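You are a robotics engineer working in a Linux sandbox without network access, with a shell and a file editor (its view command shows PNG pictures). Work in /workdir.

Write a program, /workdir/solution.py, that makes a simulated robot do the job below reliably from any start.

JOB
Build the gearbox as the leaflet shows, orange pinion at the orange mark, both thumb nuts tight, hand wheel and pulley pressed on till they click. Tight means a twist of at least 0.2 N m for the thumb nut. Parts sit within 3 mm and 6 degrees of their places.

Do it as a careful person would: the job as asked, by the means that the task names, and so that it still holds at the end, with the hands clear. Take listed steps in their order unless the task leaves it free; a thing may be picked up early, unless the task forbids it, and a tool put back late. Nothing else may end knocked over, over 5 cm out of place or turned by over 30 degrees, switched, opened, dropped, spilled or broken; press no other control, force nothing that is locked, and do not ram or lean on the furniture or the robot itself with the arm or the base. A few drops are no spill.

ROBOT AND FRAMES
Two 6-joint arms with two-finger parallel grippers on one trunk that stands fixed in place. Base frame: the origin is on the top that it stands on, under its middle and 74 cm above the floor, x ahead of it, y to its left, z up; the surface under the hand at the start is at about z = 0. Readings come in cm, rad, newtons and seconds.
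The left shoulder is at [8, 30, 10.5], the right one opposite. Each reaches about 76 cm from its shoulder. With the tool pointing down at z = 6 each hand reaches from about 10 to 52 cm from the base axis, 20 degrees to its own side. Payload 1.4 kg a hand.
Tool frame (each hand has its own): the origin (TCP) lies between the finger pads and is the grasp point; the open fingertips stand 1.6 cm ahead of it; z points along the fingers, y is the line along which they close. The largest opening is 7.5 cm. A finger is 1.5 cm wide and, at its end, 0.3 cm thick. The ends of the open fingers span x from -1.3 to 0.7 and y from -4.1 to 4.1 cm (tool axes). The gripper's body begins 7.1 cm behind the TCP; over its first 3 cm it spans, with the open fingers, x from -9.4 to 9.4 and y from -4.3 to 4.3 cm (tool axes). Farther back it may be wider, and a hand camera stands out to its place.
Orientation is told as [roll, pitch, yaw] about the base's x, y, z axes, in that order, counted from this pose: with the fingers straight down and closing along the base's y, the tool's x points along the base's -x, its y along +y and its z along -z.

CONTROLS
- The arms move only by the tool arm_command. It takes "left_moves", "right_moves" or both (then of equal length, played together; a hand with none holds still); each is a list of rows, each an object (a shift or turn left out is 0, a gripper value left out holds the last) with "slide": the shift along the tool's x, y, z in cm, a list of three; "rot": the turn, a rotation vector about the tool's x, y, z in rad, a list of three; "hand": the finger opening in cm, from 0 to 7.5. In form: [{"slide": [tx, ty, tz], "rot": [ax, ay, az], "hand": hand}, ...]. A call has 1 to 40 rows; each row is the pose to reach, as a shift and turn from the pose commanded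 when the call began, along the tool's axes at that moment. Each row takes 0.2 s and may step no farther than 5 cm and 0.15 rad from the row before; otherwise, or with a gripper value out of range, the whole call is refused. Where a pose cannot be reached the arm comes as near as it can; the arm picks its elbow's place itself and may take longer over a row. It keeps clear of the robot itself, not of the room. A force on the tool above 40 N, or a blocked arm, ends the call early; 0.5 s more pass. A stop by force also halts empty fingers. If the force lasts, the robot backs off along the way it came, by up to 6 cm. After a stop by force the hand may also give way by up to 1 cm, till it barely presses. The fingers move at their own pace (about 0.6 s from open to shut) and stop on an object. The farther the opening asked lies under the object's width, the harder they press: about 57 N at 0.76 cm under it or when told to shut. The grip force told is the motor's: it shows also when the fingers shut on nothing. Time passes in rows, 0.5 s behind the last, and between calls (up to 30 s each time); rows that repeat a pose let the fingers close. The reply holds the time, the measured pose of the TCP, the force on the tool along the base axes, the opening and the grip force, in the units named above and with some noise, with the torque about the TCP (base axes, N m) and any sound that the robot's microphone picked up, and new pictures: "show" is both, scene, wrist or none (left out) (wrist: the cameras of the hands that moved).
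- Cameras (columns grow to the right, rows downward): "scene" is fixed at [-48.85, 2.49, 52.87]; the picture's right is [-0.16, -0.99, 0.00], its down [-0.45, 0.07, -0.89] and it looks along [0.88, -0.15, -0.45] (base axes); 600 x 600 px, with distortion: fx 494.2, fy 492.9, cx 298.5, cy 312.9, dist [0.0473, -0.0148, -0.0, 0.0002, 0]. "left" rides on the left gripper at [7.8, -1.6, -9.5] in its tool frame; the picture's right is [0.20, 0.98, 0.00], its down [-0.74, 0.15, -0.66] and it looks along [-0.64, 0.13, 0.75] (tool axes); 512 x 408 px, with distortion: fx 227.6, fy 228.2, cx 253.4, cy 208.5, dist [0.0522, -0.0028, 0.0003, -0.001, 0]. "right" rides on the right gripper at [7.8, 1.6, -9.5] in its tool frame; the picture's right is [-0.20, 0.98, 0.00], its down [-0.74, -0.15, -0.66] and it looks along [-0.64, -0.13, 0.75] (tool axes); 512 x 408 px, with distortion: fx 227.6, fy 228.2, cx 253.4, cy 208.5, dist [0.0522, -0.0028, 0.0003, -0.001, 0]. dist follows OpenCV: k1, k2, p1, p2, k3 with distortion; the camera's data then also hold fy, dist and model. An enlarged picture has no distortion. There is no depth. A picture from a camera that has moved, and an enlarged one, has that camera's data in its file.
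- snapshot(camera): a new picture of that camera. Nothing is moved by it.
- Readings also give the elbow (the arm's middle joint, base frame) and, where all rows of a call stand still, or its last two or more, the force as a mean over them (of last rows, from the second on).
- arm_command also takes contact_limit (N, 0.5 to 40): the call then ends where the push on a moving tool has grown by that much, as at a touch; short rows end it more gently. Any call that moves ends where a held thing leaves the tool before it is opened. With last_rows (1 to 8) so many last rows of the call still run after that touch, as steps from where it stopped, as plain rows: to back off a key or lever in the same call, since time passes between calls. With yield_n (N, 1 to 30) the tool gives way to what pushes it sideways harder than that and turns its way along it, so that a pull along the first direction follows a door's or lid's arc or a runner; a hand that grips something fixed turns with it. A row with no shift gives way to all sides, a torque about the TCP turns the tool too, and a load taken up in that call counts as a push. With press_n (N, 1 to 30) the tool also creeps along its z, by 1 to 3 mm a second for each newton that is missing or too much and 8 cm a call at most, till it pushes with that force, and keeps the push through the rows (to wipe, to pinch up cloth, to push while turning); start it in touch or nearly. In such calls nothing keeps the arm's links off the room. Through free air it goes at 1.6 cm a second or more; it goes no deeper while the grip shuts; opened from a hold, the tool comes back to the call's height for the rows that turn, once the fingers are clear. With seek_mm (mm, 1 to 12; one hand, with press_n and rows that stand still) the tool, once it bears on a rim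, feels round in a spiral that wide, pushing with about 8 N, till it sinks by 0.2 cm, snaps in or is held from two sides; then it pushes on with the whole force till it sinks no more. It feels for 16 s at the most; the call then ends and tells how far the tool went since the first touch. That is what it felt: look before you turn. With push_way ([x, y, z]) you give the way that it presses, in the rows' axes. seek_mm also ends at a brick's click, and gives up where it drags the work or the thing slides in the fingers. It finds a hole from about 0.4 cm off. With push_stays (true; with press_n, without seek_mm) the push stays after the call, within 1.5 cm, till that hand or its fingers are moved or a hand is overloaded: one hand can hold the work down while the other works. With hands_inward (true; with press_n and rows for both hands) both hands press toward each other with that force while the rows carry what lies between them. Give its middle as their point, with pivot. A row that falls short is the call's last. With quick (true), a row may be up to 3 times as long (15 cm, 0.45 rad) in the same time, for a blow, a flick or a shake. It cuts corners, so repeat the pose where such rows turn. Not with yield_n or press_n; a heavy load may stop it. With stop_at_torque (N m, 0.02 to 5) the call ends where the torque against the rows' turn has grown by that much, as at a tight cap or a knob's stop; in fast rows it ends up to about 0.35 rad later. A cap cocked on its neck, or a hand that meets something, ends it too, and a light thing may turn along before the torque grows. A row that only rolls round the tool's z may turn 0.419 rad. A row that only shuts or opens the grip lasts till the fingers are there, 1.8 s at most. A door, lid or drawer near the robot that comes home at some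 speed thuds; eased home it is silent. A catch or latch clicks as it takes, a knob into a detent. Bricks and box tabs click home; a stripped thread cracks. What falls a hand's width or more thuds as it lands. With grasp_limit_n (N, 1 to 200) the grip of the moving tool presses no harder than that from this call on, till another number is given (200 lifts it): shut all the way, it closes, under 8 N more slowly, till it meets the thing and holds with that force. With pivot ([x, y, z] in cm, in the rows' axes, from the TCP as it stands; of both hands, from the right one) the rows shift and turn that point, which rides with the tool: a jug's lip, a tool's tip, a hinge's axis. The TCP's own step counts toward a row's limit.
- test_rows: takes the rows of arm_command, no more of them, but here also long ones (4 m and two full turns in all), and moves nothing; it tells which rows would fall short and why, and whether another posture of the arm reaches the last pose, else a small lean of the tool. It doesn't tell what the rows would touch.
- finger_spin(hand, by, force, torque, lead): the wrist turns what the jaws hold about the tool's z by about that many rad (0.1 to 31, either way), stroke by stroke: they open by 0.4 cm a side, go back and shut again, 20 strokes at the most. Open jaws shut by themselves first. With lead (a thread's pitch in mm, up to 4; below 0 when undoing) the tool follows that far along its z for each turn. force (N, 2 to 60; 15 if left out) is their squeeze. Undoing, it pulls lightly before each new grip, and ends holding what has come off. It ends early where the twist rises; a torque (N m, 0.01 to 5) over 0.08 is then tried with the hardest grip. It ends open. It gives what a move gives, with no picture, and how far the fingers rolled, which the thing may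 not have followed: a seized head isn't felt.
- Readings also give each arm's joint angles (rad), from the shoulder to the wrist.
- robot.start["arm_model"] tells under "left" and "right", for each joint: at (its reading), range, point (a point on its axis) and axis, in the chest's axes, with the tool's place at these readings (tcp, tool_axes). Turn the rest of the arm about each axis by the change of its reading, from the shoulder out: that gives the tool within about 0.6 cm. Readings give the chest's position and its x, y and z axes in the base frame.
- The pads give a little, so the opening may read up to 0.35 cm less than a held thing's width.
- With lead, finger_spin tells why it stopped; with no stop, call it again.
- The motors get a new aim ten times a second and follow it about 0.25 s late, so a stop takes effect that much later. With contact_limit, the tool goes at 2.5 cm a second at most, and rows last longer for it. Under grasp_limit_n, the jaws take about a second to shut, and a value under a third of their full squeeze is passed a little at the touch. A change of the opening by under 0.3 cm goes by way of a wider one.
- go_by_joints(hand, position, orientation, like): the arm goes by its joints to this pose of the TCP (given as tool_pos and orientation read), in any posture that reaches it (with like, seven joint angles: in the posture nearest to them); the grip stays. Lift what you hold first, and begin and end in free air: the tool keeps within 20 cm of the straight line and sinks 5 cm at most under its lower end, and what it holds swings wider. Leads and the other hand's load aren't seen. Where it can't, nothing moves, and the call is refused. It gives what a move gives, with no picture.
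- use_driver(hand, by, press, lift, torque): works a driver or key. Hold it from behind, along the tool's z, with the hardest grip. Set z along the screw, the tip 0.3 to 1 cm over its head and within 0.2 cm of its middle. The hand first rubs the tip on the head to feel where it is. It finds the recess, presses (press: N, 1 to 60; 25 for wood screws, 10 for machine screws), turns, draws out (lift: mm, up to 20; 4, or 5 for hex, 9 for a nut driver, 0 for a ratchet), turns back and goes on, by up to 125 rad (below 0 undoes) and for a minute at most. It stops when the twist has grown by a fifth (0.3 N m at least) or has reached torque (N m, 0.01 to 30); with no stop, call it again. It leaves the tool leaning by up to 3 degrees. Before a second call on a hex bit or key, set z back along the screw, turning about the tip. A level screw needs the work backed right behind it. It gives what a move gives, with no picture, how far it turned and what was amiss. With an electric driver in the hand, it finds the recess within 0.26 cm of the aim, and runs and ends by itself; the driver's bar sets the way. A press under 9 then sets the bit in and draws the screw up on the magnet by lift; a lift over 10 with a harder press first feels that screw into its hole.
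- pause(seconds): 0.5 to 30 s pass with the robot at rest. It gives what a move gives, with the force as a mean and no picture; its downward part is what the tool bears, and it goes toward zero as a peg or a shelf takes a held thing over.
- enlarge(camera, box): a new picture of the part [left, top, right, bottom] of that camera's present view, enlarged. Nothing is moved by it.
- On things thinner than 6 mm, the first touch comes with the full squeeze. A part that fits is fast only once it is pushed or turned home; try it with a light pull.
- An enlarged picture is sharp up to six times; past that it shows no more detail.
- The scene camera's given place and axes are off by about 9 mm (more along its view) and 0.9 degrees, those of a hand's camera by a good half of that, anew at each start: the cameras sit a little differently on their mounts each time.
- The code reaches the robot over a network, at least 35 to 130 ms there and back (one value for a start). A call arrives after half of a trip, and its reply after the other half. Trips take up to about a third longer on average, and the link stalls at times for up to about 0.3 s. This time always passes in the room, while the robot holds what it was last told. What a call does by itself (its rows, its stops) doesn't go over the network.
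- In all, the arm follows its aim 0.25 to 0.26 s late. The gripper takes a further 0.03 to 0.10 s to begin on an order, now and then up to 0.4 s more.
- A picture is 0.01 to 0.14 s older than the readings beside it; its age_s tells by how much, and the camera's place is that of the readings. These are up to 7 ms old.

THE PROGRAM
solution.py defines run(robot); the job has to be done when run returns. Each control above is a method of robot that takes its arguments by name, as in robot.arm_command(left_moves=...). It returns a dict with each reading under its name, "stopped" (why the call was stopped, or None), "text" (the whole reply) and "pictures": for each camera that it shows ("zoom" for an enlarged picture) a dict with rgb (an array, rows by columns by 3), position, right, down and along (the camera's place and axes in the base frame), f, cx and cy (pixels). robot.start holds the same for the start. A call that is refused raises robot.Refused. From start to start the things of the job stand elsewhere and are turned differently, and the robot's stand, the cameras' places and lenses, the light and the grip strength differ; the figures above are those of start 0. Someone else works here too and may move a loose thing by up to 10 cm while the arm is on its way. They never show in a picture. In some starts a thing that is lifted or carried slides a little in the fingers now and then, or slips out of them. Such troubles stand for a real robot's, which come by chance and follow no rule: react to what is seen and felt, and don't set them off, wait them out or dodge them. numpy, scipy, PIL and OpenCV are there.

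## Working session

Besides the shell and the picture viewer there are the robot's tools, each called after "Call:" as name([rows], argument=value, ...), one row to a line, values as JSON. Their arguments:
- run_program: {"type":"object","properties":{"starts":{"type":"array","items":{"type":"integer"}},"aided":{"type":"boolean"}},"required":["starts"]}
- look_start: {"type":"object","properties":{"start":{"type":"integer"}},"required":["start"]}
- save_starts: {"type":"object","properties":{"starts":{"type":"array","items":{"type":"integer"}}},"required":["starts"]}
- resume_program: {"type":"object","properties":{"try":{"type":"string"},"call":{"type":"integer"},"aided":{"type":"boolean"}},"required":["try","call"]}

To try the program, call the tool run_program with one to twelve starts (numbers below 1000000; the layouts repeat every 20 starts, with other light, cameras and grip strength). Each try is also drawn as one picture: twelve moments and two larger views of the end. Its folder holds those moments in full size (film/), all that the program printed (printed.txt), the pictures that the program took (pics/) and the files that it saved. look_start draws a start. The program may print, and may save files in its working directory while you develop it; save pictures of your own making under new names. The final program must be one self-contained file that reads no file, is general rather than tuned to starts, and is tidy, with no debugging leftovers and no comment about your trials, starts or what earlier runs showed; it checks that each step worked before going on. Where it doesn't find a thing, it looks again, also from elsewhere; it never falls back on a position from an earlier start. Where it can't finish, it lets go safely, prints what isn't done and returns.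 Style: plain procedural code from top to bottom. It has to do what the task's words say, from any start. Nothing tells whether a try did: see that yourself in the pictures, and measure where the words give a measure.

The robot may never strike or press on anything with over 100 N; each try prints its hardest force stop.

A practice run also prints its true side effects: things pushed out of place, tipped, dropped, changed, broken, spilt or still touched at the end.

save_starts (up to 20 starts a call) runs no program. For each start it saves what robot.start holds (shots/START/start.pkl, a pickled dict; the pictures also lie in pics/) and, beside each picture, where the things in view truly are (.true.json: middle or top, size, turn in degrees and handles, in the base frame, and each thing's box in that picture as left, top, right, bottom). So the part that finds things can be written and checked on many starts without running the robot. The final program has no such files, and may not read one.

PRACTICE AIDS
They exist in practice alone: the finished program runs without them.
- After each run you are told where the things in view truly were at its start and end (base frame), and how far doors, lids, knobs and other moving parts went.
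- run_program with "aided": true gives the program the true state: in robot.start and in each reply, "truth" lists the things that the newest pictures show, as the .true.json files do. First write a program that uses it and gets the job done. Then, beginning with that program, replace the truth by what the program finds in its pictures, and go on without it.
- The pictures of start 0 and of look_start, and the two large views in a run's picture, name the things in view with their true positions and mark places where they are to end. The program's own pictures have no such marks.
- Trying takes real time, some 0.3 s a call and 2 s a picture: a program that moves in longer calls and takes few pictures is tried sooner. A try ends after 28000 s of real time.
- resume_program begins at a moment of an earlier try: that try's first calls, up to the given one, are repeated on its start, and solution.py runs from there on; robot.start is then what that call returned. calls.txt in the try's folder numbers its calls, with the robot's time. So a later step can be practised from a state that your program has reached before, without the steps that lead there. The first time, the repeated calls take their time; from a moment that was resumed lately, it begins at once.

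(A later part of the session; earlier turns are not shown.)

```bash
cd /workdir; ls; wc -l src/*.py dev/*.py; cat src/10_geometry.py src/20_shapes.py
```

```text
dev
pics
runs
shots
solution.py
src
start0
   141 src/10_geometry.py
   120 src/20_shapes.py
   185 src/30_vision.py
   161 src/40_arms.py
   212 src/50_room.py
   132 src/60_calibration.py
     6 dev/build.py
    18 dev/dv.py
    18 dev/e1.py
    10 dev/e2.py
    34 dev/e3.py
    16 dev/e4.py
    17 dev/g1.py
    64 dev/g2.py
    35 dev/g3.py
     9 dev/g4.py
    24 dev/g5.py
    16 dev/g6.py
    26 dev/g7.py
    22 dev/hook.py
    23 dev/k1.py
    29 dev/kin.py
    33 dev/kin0.py
    39 dev/lib0.py
    14 dev/mont.py
   909 dev/sol.py
    30 dev/t1.py
    61 dev/t2.py
    17 dev/t3.py
    21 dev/t4.py
    42 dev/t5.py
    54 dev/vis0.py
    48 dev/x1.py
  2586 total
"""Builds the printed gearbox as its leaflet shows.

The hand cameras find the parts and calibrate the arms on the gearbox base. Every part is measured
on the table and again in the fingers, steered over its place by eye, set in by feel and checked.
Lengths are in cm, angles in rad, poses are 4 x 4 matrices.
"""
from types import SimpleNamespace

import cv2
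import numpy as np
from scipy.optimize import least_squares
from scipy.spatial import ConvexHull

cv2.setNumThreads(1)
DEG = np.pi / 180


class Trouble(Exception):
    """A step did not work."""


# ---------------------------------------------------------------------------------------- poses

def rot(vector):
    return cv2.Rodrigues(np.asarray(vector, float).reshape(3))[0]


def rotvec(matrix):
    return cv2.Rodrigues(np.ascontiguousarray(matrix))[0].ravel()


def pose(place=(0, 0, 0), turn=None):
    T = np.eye(4)
    T[:3, 3] = place
    if turn is not None:
        T[:3, :3] = turn
    return T


def upright(x, y, z=0.0, yaw=0.0):
    return pose((x, y, z), rot((0, 0, yaw)))


def inverse(T):
    return pose(-T[:3, :3].T @ T[:3, 3], T[:3, :3].T)


def carry(T, points):
    return np.asarray(points, float) @ T[:3, :3].T + T[:3, 3]


def from_twist(twist):
    return pose(twist[3:], rot(twist[:3]))


def to_twist(T):
    return np.r_[rotvec(T[:3, :3]), T[:3, 3]]


def shifted(T, by):
    return pose(T[:3, 3] + by, T[:3, :3])


def heading(T):
    return np.arctan2(T[1, 0], T[0, 0])


def wrap(angle, period=2 * np.pi):
    return (angle + period / 2) % period - period / 2


def length(vector):
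    return float(np.linalg.norm(vector))


# ----------------------------------------------------------------------------------- kinematics
# Joint angles count from the posture with the upper arm upright and the fingers straight down.

JOINT_AXES = np.array([[0, 0, 1], [0, 1, 0], [0, 1, 0], [0, 1, 0], [-1, 0, 0], [0, 0, -1.0]])
JOINT_POINTS = np.array([[0, 0, 0], [2, 0, 10.5], [2, 0, 36.9], [26.5, 0, 42.9], [26.5, 0, 35.5], [26.5, 0, 35.5]])
JOINT_LOW = np.array([-2.5, -1.0, -1.2, -3.0, -1.3, -2.0])
JOINT_HIGH = np.array([2.5, 1.9, 1.35, -0.075, 1.3, 2.0])
DOWN = np.diag([-1.0, 1.0, -1.0])
TOOL_AT_ZERO = pose((22.1, 0, 18.87), DOWN)
WRIST_IN_TOOL = np.array([-4.4, 0, -16.63])
LINK_MASSES = ((1, (2, 0, 23.7), 1.5), (2, (14, 0, 42), 1.0), (3, (29, 0, 38), 0.5), (5, (26.5, 0, 28), 1.1))
STANDS = {"left": np.array([6.0, 30.0, 0.0]), "right": np.array([6.0, -30.0, 0.0])}


def link_poses(side, q):
    T, links = pose(STANDS[side]), []
    for axis, point, angle in zip(JOINT_AXES, JOINT_POINTS, q):
        turn = rot(axis * angle)
        T = T @ pose(point - turn @ point, turn)
        links.append(T)
    return links


def forward(side, q):
    return link_poses(side, q)[-1] @ TOOL_AT_ZERO


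def joint_lines(links):
    axes = np.array([T[:3, :3] @ axis for T, axis in zip(links, JOINT_AXES)])
    return axes, np.array([carry(T, point) for T, point in zip(links, JOINT_POINTS)])


def backward(side, T):
    """The joint angles for a tool pose, or None beyond the arm's length."""
    wrist = carry(T, WRIST_IN_TOOL) - STANDS[side]
    swing = np.arctan2(wrist[1], wrist[0])
    M = rot((0, 0, -swing)) @ T[:3, :3] @ DOWN
    pitch, roll, spin = np.arctan2(M[0, 2], M[2, 2]), np.arcsin(np.clip(M[1, 2], -1, 1)), -np.arctan2(M[1, 0], M[1, 1])
    out, up = np.hypot(wrist[0], wrist[1]) + 7.4 * np.sin(pitch) - 2, wrist[2] + 7.4 * np.cos(pitch) - 10.5
    upper, lower = 26.4, np.hypot(24.5, 6)
    cosine = (out * out + up * up - upper * upper - lower * lower) / (2 * upper * lower)
    if abs(cosine) > 1:
        return None
    bend = np.arccos(cosine)
    shoulder = np.arctan2(out, up) - np.arctan2(lower * np.sin(bend), upper + lower * cosine)
    elbow = bend - np.arctan2(24.5, 6)
    return np.array([swing, shoulder, elbow, pitch - shoulder - elbow, roll, spin])


def within_limits(q, margin=0.0):
    return q is not None and bool(np.all(q > JOINT_LOW + margin) and np.all(q < JOINT_HIGH - margin))


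def weight_torques(side, q):
    links = link_poses(side, q)
    axes, points = joint_lines(links)
    torques = np.zeros(6)
    for link, centre, mass in LINK_MASSES:
        lever = carry(links[link], centre) - points[:link + 1]
        torques[:link + 1] += 0.0981 * mass * (axes[:link + 1, 1] * lever[:, 0] - axes[:link + 1, 0] * lever[:, 1])
    return torques


def tool_turn(yaw, lean=0.0, roll=0.0):
    """Fingers down, the camera behind them as seen along yaw, the tips swung ahead by lean."""
    return rot((0, 0, yaw)) @ rot((0, -lean, 0)) @ rot((roll, 0, 0)) @ DOWN


# --------------------------------------------------------------------------------------- shapes
# A shape is a set of convex pieces. A piece's column is its footprint, a rounded box, with its
# top: x, y, half length, half width, corner radius, top.

def piece(corners, colour, column=None):
    return SimpleNamespace(corners=np.array(corners, float), colour=colour, column=column)


def turned(levels, colour, x=0.0, y=0.0):
    """A round piece through these pairs of radius and height."""
    turns = np.arange(32) * np.pi / 16
    corners = [(x + 1.002 * r * np.cos(a), y + 1.002 * r * np.sin(a), z) for r, z in levels for a in turns]
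    return piece(corners, colour, (x, y, 0, 0, max(levels)[0], levels[-1][1]))


def drum(radius, low, high, colour, x=0.0, y=0.0, chamfer=0.03):
    return turned([(radius - chamfer, low), (radius, low + chamfer), (radius, high - chamfer), (radius - chamfer, high)],
                  colour, x, y)


def toothed(count, low, colour):
    pitch = count / 10
    flank = [(pitch - 0.3, 0.15), (pitch, 0.13), (pitch + 0.2, 0.05)]
    tooth = [(r, side * half, low + z) for r, half in flank for side in (-1, 1) for z in (0.25, 0.75)]
    tooth += [(r, side * 0.02, low + z) for r in (pitch - 0.3, pitch + 0.15) for side in (-1, 1) for z in (0, 1)]
    body = turned([(pitch - 0.25, low), (pitch - 0.25, low + 1)], colour)
    body.column = (0, 0, 0, 0, pitch + 0.2, low + 1)
    return [body] + [piece(carry(upright(0, 0, 0, 2 * np.pi * k / count), tooth), colour) for k in range(count)]


def block(half_x, half_y, low, high, colour, x=0.0, y=0.0):
    corners = [(x + a * half_x, y + b * half_y, z) for a in (-1, 1) for b in (-1, 1) for z in (low, high)]
    return piece(corners, colour, (x, y, half_x, half_y, 0, high))


def edge_samples(hull, spacing):
    """Rows of point, direction and the normals of the two faces, along a hull's edges."""
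    rows, normals = [], hull.equations[:, :3]
    for face, others in enumerate(hull.neighbors):
        for corner, other in enumerate(others):
            if other > face and normals[face] @ normals[other] < 0.99999:
                a, b = hull.points[np.delete(hull.simplices[face], corner)]
                count = max(1, round(length(b - a) / spacing))
                points = a + np.outer((np.arange(count) + 0.5) / count, b - a)
                rows.append(np.c_[points, np.tile(np.r_[(b - a) / length(b - a), normals[face], normals[other]], (count, 1))])
    return np.vstack(rows)


def make_shape(pieces, spacing=0.2):
    hulls = [ConvexHull(p.corners) for p in pieces]
    faces = [np.unique(hull.equations.round(6), axis=0) for hull in hulls]
    edges = [edge_samples(hull, spacing) for hull in hulls]
    return SimpleNamespace(
        pieces=pieces, colours=np.array([p.colour for p in pieces]), faces=np.vstack(faces),
        first_face=np.cumsum([0] + [len(f) for f in faces[:-1]]), edges=np.vstack(edges),
        owner=np.repeat(np.arange(len(pieces)), [len(e) for e in edges]),
        corners=np.vstack([p.corners for p in pieces]),
        columns=np.array([p.column for p in pieces if p.column is not None]))


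def make_kind(name, colour, pieces, spacing=0.2, period=0.0, **facts):
    """A kind of thing. period is the turn about its axis after which it looks the same."""
    shape = make_shape(pieces, spacing)
    hull = shape.corners[ConvexHull(shape.corners).vertices]
    return SimpleNamespace(name=name, colour=colour, shape=shape, period=period, hull=hull[::1 + len(hull) // 40],
                           height=shape.corners[:, 2].max(), radius=np.hypot(*shape.corners[:, :2].T).max(), **facts)


PLATE_TOP, BUSHING_TOP, STUD_TOP = 1.2, 1.6, 7.4
AXLE_X = (-5.4675, -1.8225, 1.8225, 5.4675)
STUD_X = (-10.2, 10.2)
RACK_X = (-5.4, -1.8, 1.8, 5.4)

BASE = make_kind(
    "base", "plate",
    [block(12.2, 4.0, PLATE_TOP - 0.01, PLATE_TOP, "plate"), block(2.0, 0.8, PLATE_TOP, PLATE_TOP + 0.02, "orange", -6.6, -2.9)]
    + [turned([(0.8, PLATE_TOP), (0.8, BUSHING_TOP)], "brass", x) for x in AXLE_X]
    + [turned([(0.39, PLATE_TOP), (0.39, STUD_TOP - 0.35), (0.27, STUD_TOP)], "steel", x) for x in STUD_X], 0.35, 2 * np.pi)
RACK = make_kind("axle rack", "grey", [block(7.6, 1.7, 0, 2.0, "grey")], 0.3, np.pi)
REST = make_kind("cover rest", "wood", [block(0.5, 3.0, 0, 1.6, "wood", x) for x in (-7.9, 7.9)], 0.3, np.pi)
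AXLE = make_kind("axle", "steel", [drum(0.4, 0, 5.6, "steel", chamfer=0.1)], 0.12)
SPACER = make_kind("spacer", "white", [drum(0.8, 0, 1.2, "white", chamfer=0.05)], 0.1)
SLEEVE = make_kind("sleeve", "black", [drum(1.0, 0, 4.05, "black", chamfer=0.05)], 0.15)
PINION = make_kind(
    "pinion", "orange", toothed(12, 0, "orange")
    + [drum(0.9, 1, 3.55, "orange"), drum(0.7, 3.5, 4.4, "orange"), drum(0.6, 4.3, 5.6, "orange", chamfer=0.12)], 0.15, np.pi / 6)
DOUBLE_GEAR = make_kind(
    "double gear", "green", toothed(24, 0, "green") + toothed(12, 1.2, "green") + [drum(0.85, 1, 2.4, "green")], 0.15, np.pi / 12)
OUTPUT_GEAR = make_kind(
    "output gear", "blue", toothed(24, 0, "blue")
    + [drum(0.9, 0.9, 1.15, "blue"), drum(0.7, 1.1, 2.0, "blue"), drum(0.6, 1.9, 3.2, "blue", chamfer=0.12)], 0.15, np.pi / 12)
COVER = make_kind("cover", "teal", [block(11.6, 2.5, 0, 0.5, "teal")], 0.25, np.pi)
NUT = make_kind("thumb nut", "brass", [drum(0.8, 0, 0.45, "brass"), drum(1.3, 0.4, 1.4, "brass", chamfer=0.05)], 0.12)
WHEEL = make_kind(
    "hand wheel", "orange",
    [drum(1.0, 0, 0.45, "orange"), drum(2.7, 0.4, 1.2, "orange"), drum(0.55, 1.2, 3.2, "black", 2.0, chamfer=0.1)], 0.2, 2 * np.pi)
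PULLEY = make_kind(
    "pulley", "blue", [turned([(2.0, 0), (2.0, 0.3), (1.4, 0.8)], "blue"), turned([(1.4, 0.8), (2.0, 1.3), (2.0, 1.6)], "blue")], 0.2)

# A finger's sections in the tool frame: z, then x and thickness of its near and of its far edge.
FINGER_SECTIONS = ((1.48, 0.62, 0.26, -0.56, 0.26), (-1.24, 0.65, 0.74, -2.64, 1.7),
                   (-5.1, 0.62, 2.4, -4.55, 2.3), (-6.6, 0.62, 2.4, -4.55, 2.3))
WIDEST = 7.5


def finger_pieces(sign, gap=0.0):
    sections = [[(x, sign * (gap / 2 + y), z) for x, thick in (edges[:2], edges[2:]) for y in (0, thick)]
                for z, *edges in FINGER_SECTIONS]
    return [piece(a + b, "finger") for a, b in zip(sections, sections[1:])]


FINGERS = {sign: make_shape(finger_pieces(sign), 1.0) for sign in (-1, 1)}
OPEN_FINGERS = make_shape(finger_pieces(-1, WIDEST)[:2] + finger_pieces(1, WIDEST)[:2], 0.25)
PALM = make_shape([block(5.2, 5.5, -10.0, -5.0, "finger", -4.2)], 2.0)


def hand_shapes(tool, gap):
    return [(FINGERS[sign], tool @ pose((0, sign * gap / 2, 0))) for sign in (-1, 1)] + [(PALM, tool)]
```

```bash
cd /workdir; cat src/30_vision.py src/40_arms.py
```

```text
# --------------------------------------------------------------------------------------- vision
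# Tints are the logarithms of red over green, blue over green and brightness, taken against the
# table's. Each colour has the range of tints it takes in light and shade.

TABLE_RGB = np.array([100.0, 108.0, 88.0])
COLOURS = {
    "table": ((-0.06, -0.1, -0.9), (0.05, 0.06, 0.4)),
    "plate": ((0.07, -0.03, -0.4), (0.17, 0.2, 0.9)),
    "orange": ((0.5, -1.3, -1.0), (1.3, -0.1, 0.7)),
    "brass": ((0.22, -1.4, -1.0), (0.52, -0.35, 0.8)),
    "green": ((-1.2, -0.9, -1.5), (-0.3, -0.1, 0.4)),
    "blue": ((-0.9, 0.5, -1.5), (-0.15, 1.1, 0.4)),
    "white": ((0.04, 0.0, 0.05), (0.18, 0.22, 1.0)),
    "black": ((-0.05, 0.03, -3.0), (0.2, 0.35, -0.8)),
    "finger": ((0.0, 0.06, -3.0), (0.2, 0.35, -0.2)),
    "grey": ((-0.02, 0.13, -0.9), (0.12, 0.32, 0.1)),
    "teal": ((-0.4, 0.08, -0.7), (-0.08, 0.35, 0.3)),
    "wood": ((0.3, -0.45, -0.7), (0.6, -0.1, 0.4)),
}
TINT_SLACK = np.array([0.04, 0.06, 0.15], np.float32)
# The mixes of red, green and blue that rise at the edge of a coloured thing, but not at a shadow's.
EDGE_MIXES = {"orange": (1.3, -1.0, -0.3), "brass": (0.7, 0.4, -1.25), "green": (-1.4, 1.9, -0.7),
              "blue": (-1.0, -0.2, 1.35), "teal": (-2.6, 0.8, 2.0), "grey": (0.3, -2.6, 2.85)}


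def shades(view):
    if "shades" not in view.layers:
        view.layers["shades"] = cv2.GaussianBlur(np.float32(view.rgb * (TABLE_RGB / view.arm.table)), (0, 0), 0.7)
    return view.layers["shades"]


def tints(view):
    if "tints" not in view.layers:
        logs = cv2.log(shades(view) + 8) - np.float32(np.log(TABLE_RGB + 8))
        view.layers["tints"] = cv2.transform(logs, np.array([[1, -1, 0], [0, -1, 1], [0.35, 0.45, 0.2]]))
    return view.layers["tints"]


def likeness(view, colour):
    """How much each pixel looks like the colour, from 0 to 1."""
    if colour not in view.layers:
        low, high = np.float32(COLOURS[colour])
        beyond = (tints(view) - np.clip(tints(view), low, high)) / TINT_SLACK
        view.layers[colour] = 1 / (1 + cv2.transform(beyond * beyond, np.ones((1, 3))))
    return view.layers[colour]


def sample(image, pixels):
    grid = pixels.reshape(len(pixels), -1, 2).astype(np.float32)
    values = cv2.remap(image, grid, None, cv2.INTER_LINEAR, borderMode=cv2.BORDER_REPLICATE)
    return values.reshape(pixels.shape[:-1] + image.shape[2:])


def project(view, points):
    local = carry(inverse(view.camera), points)
    return view.f * local[..., :2] / np.maximum(local[..., 2:], 0.5) + view.centre


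def rays(view, pixels):
    flat = (np.asarray(pixels, float) - view.centre) / view.f
    return np.concatenate([flat, np.ones_like(flat[..., :1])], -1) @ view.camera[:3, :3].T


def on_level(view, pixels, z):
    """Where the lines of sight through the pixels meet the level z."""
    ways, eye = rays(view, pixels), view.camera[:3, 3]
    return eye + ways * (z - eye[2]) / np.minimum(ways[..., 2:], -0.02)


def in_picture(view, pixels, margin=3):
    return np.all((pixels > margin) & (pixels < np.array(view.rgb.shape[1::-1]) - margin), -1)


def hit_depths(view, pixels, shape, T, swell=0.0):
    """For each line of sight and each piece, the depth at which they meet."""
    normals = shape.faces[:, :3] @ T[:3, :3].T
    room = np.float32(swell - shape.faces[:, 3] - normals @ (view.camera[:3, 3] - T[:3, 3]))
    slopes = np.float32(rays(view, pixels)) @ np.float32(normals.T) + np.float32(1e-9)
    depths = room / slopes
    entry = np.maximum.reduceat(np.where(slopes < 0, depths, -np.inf), shape.first_face, axis=1)
    leave = np.minimum.reduceat(np.where(slopes > 0, depths, np.inf), shape.first_face, axis=1)
    return np.where((entry < leave) & (entry > 0), entry, np.inf)


def outline(view, shape, T, others=()):
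    """The visible points of a shape's outline, with their pixels, outward normals and colours."""
    sight = carry(inverse(T), view.camera[:3, 3]) - shape.edges[:, :3]
    facing = np.stack([(sight * shape.edges[:, k:k + 3]).sum(1) for k in (6, 9)])
    chosen = np.flatnonzero(facing[0] * facing[1] < 0)
    edges, colours = shape.edges[chosen], shape.colours[shape.owner[chosen]]
    points = carry(T, edges[:, :3])
    pixels = project(view, points)
    middles = np.array([p.corners.mean(0) for p in shape.pieces])[shape.owner[chosen]]
    normals = (project(view, carry(T, edges[:, :3] + 0.01 * edges[:, 3:6])) - pixels)[:, ::-1] * (1, -1)
    normals /= np.linalg.norm(normals, axis=1, keepdims=True) + 1e-9
    normals *= np.sign(((pixels - project(view, carry(T, middles))) * normals).sum(1))[:, None]
    depths = carry(inverse(view.camera), points)[:, 2:]
    seen = in_picture(view, pixels) & (depths[:, 0] > 3)
    for other, place in [(shape, T), *others]:
        hits = hit_depths(view, pixels + 1.5 * normals, other, place, 0.0 if other is shape else 0.02)
        alike = (colours[:, None] == other.colours) & (hits < np.inf)
        seen &= ~((hits < depths - 0.25) | alike).any(1)
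    for other, place in () if "finger" in shape.colours else hand_shapes(view.tool, view.gap):
        seen &= ~(hit_depths(view, pixels, other, place, 0.06) < depths - 0.1).any(1)
    return SimpleNamespace(points=edges[seen, :3], pixels=pixels[seen], normals=normals[seen], colours=colours[seen])


def edge_evidence(view, line, offsets):
    """The contrast across the outline, and how well the colours suit it, at offsets from it."""
    spots, step = line.pixels[:, None] + offsets, line.normals[:, None]
    change = sample(shades(view), spots - step) - sample(shades(view), spots + step)
    contrast = np.sqrt((change * change).sum(-1) + 4 * (change[..., 0] - change[..., 1]) ** 2)
    suits = np.full(contrast.shape, 0.5, np.float32)
    for colour in set(line.colours) & set(COLOURS):
        rows, layer = line.colours == colour, likeness(view, colour)
        inner, outer = (sample(layer, spots[rows] + side * view.blur * step[rows]) for side in (-1, 1))
        suits[rows] = inner * (1 - 0.8 * outer)
        if colour in EDGE_MIXES:
            contrast[rows] = np.maximum(change[rows] @ np.float32(EDGE_MIXES[colour]), 0)
    return contrast, suits


def thinned(line, most):
    rows = np.linspace(0, len(line.points) - 1, min(most, len(line.points))).astype(int)
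    return SimpleNamespace(**{name: values[rows] for name, values in vars(line).items()})


def best_shift(view, line, reach, steps=12):
    """The shift in pixels that lays the outline best on the picture, and how well."""
    axis = np.linspace(-reach, reach, 2 * steps + 1)
    shifts = np.stack(np.meshgrid(axis, axis), -1).reshape(-1, 2)
    contrast, suits = edge_evidence(view, thinned(line, 120), shifts)
    scores = (suits * contrast / (contrast + 15)).mean(0) * (1 - 0.1 * (shifts ** 2).sum(1) / reach ** 2)
    return shifts[scores.argmax()], float(scores.max())


def edge_peaks(view, line, reach):
    """Along each normal, the places of the edges and their strength."""
    steps = np.arange(-np.ceil(reach), np.ceil(reach) + 0.1, 1.0)
    contrast, suits = edge_evidence(view, line, steps[:, None] * line.normals[:, None])
    before, here, after = contrast[:, :-2], contrast[:, 1:-1], contrast[:, 2:]
    places = steps[1:-1] + np.clip(0.5 * (before - after) / np.minimum(before - 2 * here + after, -1e-6), -0.5, 0.5)
    return places, (here > before) * (here >= after) * suits[:, 1:-1] * here ** 2 / (here ** 2 + 12 ** 2)


def fit(view, shape, guess, slack, search=0.0, others=(), start=None):
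    """The pose at which a shape's outline meets the picture's edges.

    slack says how far the pose may be from the guess: three turns and three shifts, in the shape's
    own axes. search is how far in cm the outline is looked for. The result has the pose, the share
    of the visible outline that was found, the share that is visible, and the information gained.
    """
    T, firmness = guess if start is None else start, np.diag(1 / np.square(slack))
    result = SimpleNamespace(pose=T, found=0.0, points=0, information=np.zeros((6, 6)), line=None)
    middle = shape.corners.mean(0)
    scale = view.f / max(3.0, carry(inverse(view.camera) @ T, middle)[2])
    line = outline(view, shape, T, others)
    if len(line.points) < 12:
        return result
    shift, _ = best_shift(view, line, max(search * scale, 2.0), int(np.clip(search * scale / 1.5, 3, 24)))
    for reach in (max(4.0, 0.2 * scale), max(3.5, 0.1 * scale), 3.5):
        line.pixels = line.pixels + shift
        places, strength = edge_peaks(view, line, reach)
        for width in np.array([0.5, 0.35, 0.25, 0.2]) * reach:
            local = carry(inverse(view.camera) @ T, line.points)
            pixels = view.f * local[:, :2] / local[:, 2:] + view.centre
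            misses = places - ((pixels + shift - line.pixels) * line.normals).sum(1)[:, None]
            weights = strength * np.exp(-0.5 * (misses / width) ** 2)
            support = weights.sum(1)
            miss = (weights * misses).sum(1) / (support + 1e-9) + line.normals @ shift
            across = np.c_[line.normals, -(local[:, :2] * line.normals).sum(1) / local[:, 2]] * view.f / local[:, 2:]
            across = across @ view.camera[:3, :3].T @ T[:3, :3]
            slopes = np.c_[np.cross(line.points, across), across]
            trust = support / (support + 0.2) * min(1.0, 40 / len(miss)) / (0.6 * width) ** 2
            information = slopes.T @ (slopes * trust[:, None])
            drift = to_twist(inverse(guess) @ T)
            T = T @ from_twist(np.linalg.solve(information + firmness, slopes.T @ (trust * miss) - firmness @ drift))
            shift = np.zeros(2)
        result = SimpleNamespace(pose=T, found=float((support > 0.15).mean()), points=len(miss), information=information, line=line)
        line = outline(view, shape, T, others)
        if len(line.points) < 12:
            break
    return result


# ----------------------------------------------------------------------------------------- arms
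# An arm's errors hold, for its six joints each, the offset, the sag under load and the slack,
# and then how its camera sits against the given mount. Friction leaves a joint behind its aim, at
# one or the other side of a band, according to the way it went last.

BAND = np.array([0.58, 1.86, 1.68, 1.43, 1.03, 1.4]) * DEG
BAND_MIDDLE = np.array([0, 0, -0.32, 0.15, 0.06, 0]) * DEG
USUAL_ERRORS = np.r_[[0] * 6, 0, 0.05, 0.15, 0.2, 0.1, 0, [-0.12] * 6, [0] * 6] * DEG
ERROR_SIZES = np.r_[[3 * DEG] * 6, [0.2 * DEG] * 6, [0.08 * DEG] * 6, [0.6 * DEG] * 3, 0.5, 0.5, 1.0]
PICTURE_SIZE = np.array([512, 408])

world = SimpleNamespace()


def read_tool(reply, side):
    roll, pitch, yaw = reply[side + "_orientation"]
    return pose(reply[side + "_tool_pos"], rot((0, 0, yaw)) @ rot((0, pitch, 0)) @ rot((roll, 0, 0)) @ DOWN)


def given_camera(picture):
    left, _, right = np.linalg.svd(np.stack([picture["right"], picture["down"], picture["along"]], 1))
    return pose(picture["position"], left @ right)


def make_arm(side, start):
    tool, picture = read_tool(start, side), start["pictures"][side]
    q = backward(side, tool)
    return SimpleNamespace(
        side=side, q=q, aim=q.copy(), home=q.copy(), way=np.zeros(6), errors=USUAL_ERRORS.copy(),
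        gap=start[side + "_finger_gap"], mount=inverse(tool) @ given_camera(picture), table=TABLE_RGB,
        lens=(picture["f"], np.array([picture["cx"], picture["cy"]]), picture["dist"][0]),
        fingers=None, base_views=[], held=None, grip=None)


def note_readings(reply):
    for arm in world.arms:
        q = backward(arm.side, read_tool(reply, arm.side))
        arm.q, arm.gap = arm.q if q is None else q, reply[arm.side + "_finger_gap"]
    return reply


def joint_errors(arm, q, way):
    return arm.errors[:6] + arm.errors[6:12] * weight_torques(arm.side, q) + arm.errors[12:18] * way


def true_joints(arm):
    return arm.q + joint_errors(arm, arm.q, arm.way)


def tool_at(arm, q, way):
    return forward(arm.side, q + joint_errors(arm, q, way))


def tool_now(arm):
    return forward(arm.side, true_joints(arm))


def joints_for(arm, T, margin=0.0):
    """The true joint angles for a tool pose, or None if it is out of reach."""
    joints = backward(arm.side, T)
    return joints if joints is not None and within_limits(joints - arm.errors[:6], margin) else None


def camera_in_tool(arm):
    return arm.mount @ from_twist(arm.errors[18:])


def place_view(view):
    """Sets a picture's tool and camera poses by the arm's present calibration."""
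    view.tool = tool_at(view.arm, view.q, view.way)
    view.camera = view.tool @ camera_in_tool(view.arm)
    return view


def make_view(arm, picture):
    return place_view(SimpleNamespace(
        arm=arm, rgb=picture["rgb"], f=picture["f"], centre=np.array([picture["cx"], picture["cy"]]), layers={},
        q=arm.q, way=arm.way, gap=arm.gap, blur=2.0 + 0.3 * picture["f"] / arm.lens[0]))


def look(arm, points=None, margin=1.0):
    """A picture from the hand's camera, enlarged round the points with a margin in cm."""
    low, high = np.zeros(2), PICTURE_SIZE
    if points is not None:
        f, centre, bulge = arm.lens
        local = carry(inverse(tool_now(arm) @ camera_in_tool(arm)), points)
        depths = np.maximum(local[:, 2:], 3.0)
        flat = np.clip(local[:, :2] / depths, -1.2, 1.2)
        pixels = centre + f * flat * (1 + bulge * (flat * flat).sum(1, keepdims=True))
        first, last = np.clip([(pixels - f * margin / depths).min(0), (pixels + f * margin / depths).max(0)], 0, PICTURE_SIZE)
        size = PICTURE_SIZE * np.clip(((last - first) / PICTURE_SIZE).max(), 0.28, 1)
        low = np.clip((first + last - size) / 2, 0, PICTURE_SIZE - size)
        high = low + size
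    box = [int(value) for value in (*low, *high)]
    return make_view(arm, world.robot.enlarge(camera=arm.side, box=box)["pictures"]["zoom"])


def send(arm, aims, gap=None, **options):
    """One command through these joint aims."""
    origin, rows = inverse(forward(arm.side, arm.aim)), []
    for aim in aims:
        twist = to_twist(origin @ forward(arm.side, aim))
        rows.append({"slide": twist[3:].tolist(), "rot": twist[:3].tolist()})
        if gap is not None:
            rows[-1]["hand"] = float(np.clip(gap, 0, WIDEST))
    reply = note_readings(world.robot.arm_command(**{arm.side + "_moves": rows}, **options))
    arm.aim = aims[-1]
    if reply["stopped"] or "press_n" in options:
        arm.aim, arm.way = arm.q + BAND_MIDDLE, np.zeros(6)
    return reply


def follow(arm, path, gap=None, rest=1, touching=False, **options):
    """Moves through true joint angles, each aim set ahead by the friction."""
    joints, way, aims, ways = true_joints(arm), arm.way, [], []
    for goal in list(path) + [path[-1]] * rest:
        moving = ((goal - joints) * way > 0) | (np.abs(goal - joints) > 0.12 * DEG)
        way, joints = np.where(moving, np.sign(goal - joints), way), np.where(moving, goal, joints)
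        aims.append(joints - joint_errors(arm, joints - arm.errors[:6], way) + BAND_MIDDLE + way * BAND / 2)
        ways.append(way)
    for rows in np.array_split(np.arange(len(aims)), 1 + len(aims) // 28):
        arm.way = ways[rows[-1]]
        reply = send(arm, [aims[row] for row in rows], gap, **options)
        if reply["stopped"]:
            return reply
    if not touching and "press_n" not in options:
        arm.aim = arm.q + BAND_MIDDLE + way * BAND / 2
    return reply


def between(A, B, share):
    return pose(A[:3, 3] + share * (B[:3, 3] - A[:3, 3]), rot(share * rotvec(B[:3, :3] @ A[:3, :3].T)) @ A[:3, :3])


def slide_to(arm, T, pace=1.5, **options):
    """Moves the tool straight to a pose, by so many cm a row."""
    start = tool_now(arm)
    twist = to_twist(inverse(start) @ T)
    count = int(np.ceil(max(length(twist[3:]) / pace, length(twist[:3]) / 0.08, 1)))
    path = [joints_for(arm, between(start, T, (row + 1) / count), -0.03) for row in range(count)]
    if any(joints is None for joints in path):
        raise Trouble("a pose is out of reach")
    return follow(arm, path, **options)


def settle(arm, T, gap=None):
    """Takes up a pose close by, with every joint arriving the way that it will go on downward."""
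    goal, lower = joints_for(arm, T, -0.03), joints_for(arm, shifted(T, (0, 0, -1)), -0.1)
    if goal is None or lower is None:
        raise Trouble("a pose is out of reach")
    way = np.where(np.abs(lower - goal) > 0.1 * DEG, np.sign(lower - goal), 1)
    run_up = way * np.maximum(0.45 * DEG, 0.4 * np.abs(lower - goal))
    reply = follow(arm, [goal - share * run_up for share in (1, 1, 0.5, 0.15, 0)], gap)
    if reply["stopped"]:
        raise Trouble("the hand was stopped: " + str(reply["stopped"]))


def set_fingers(arm, gap, **options):
    return send(arm, [arm.aim] * 2, gap, **options)
```

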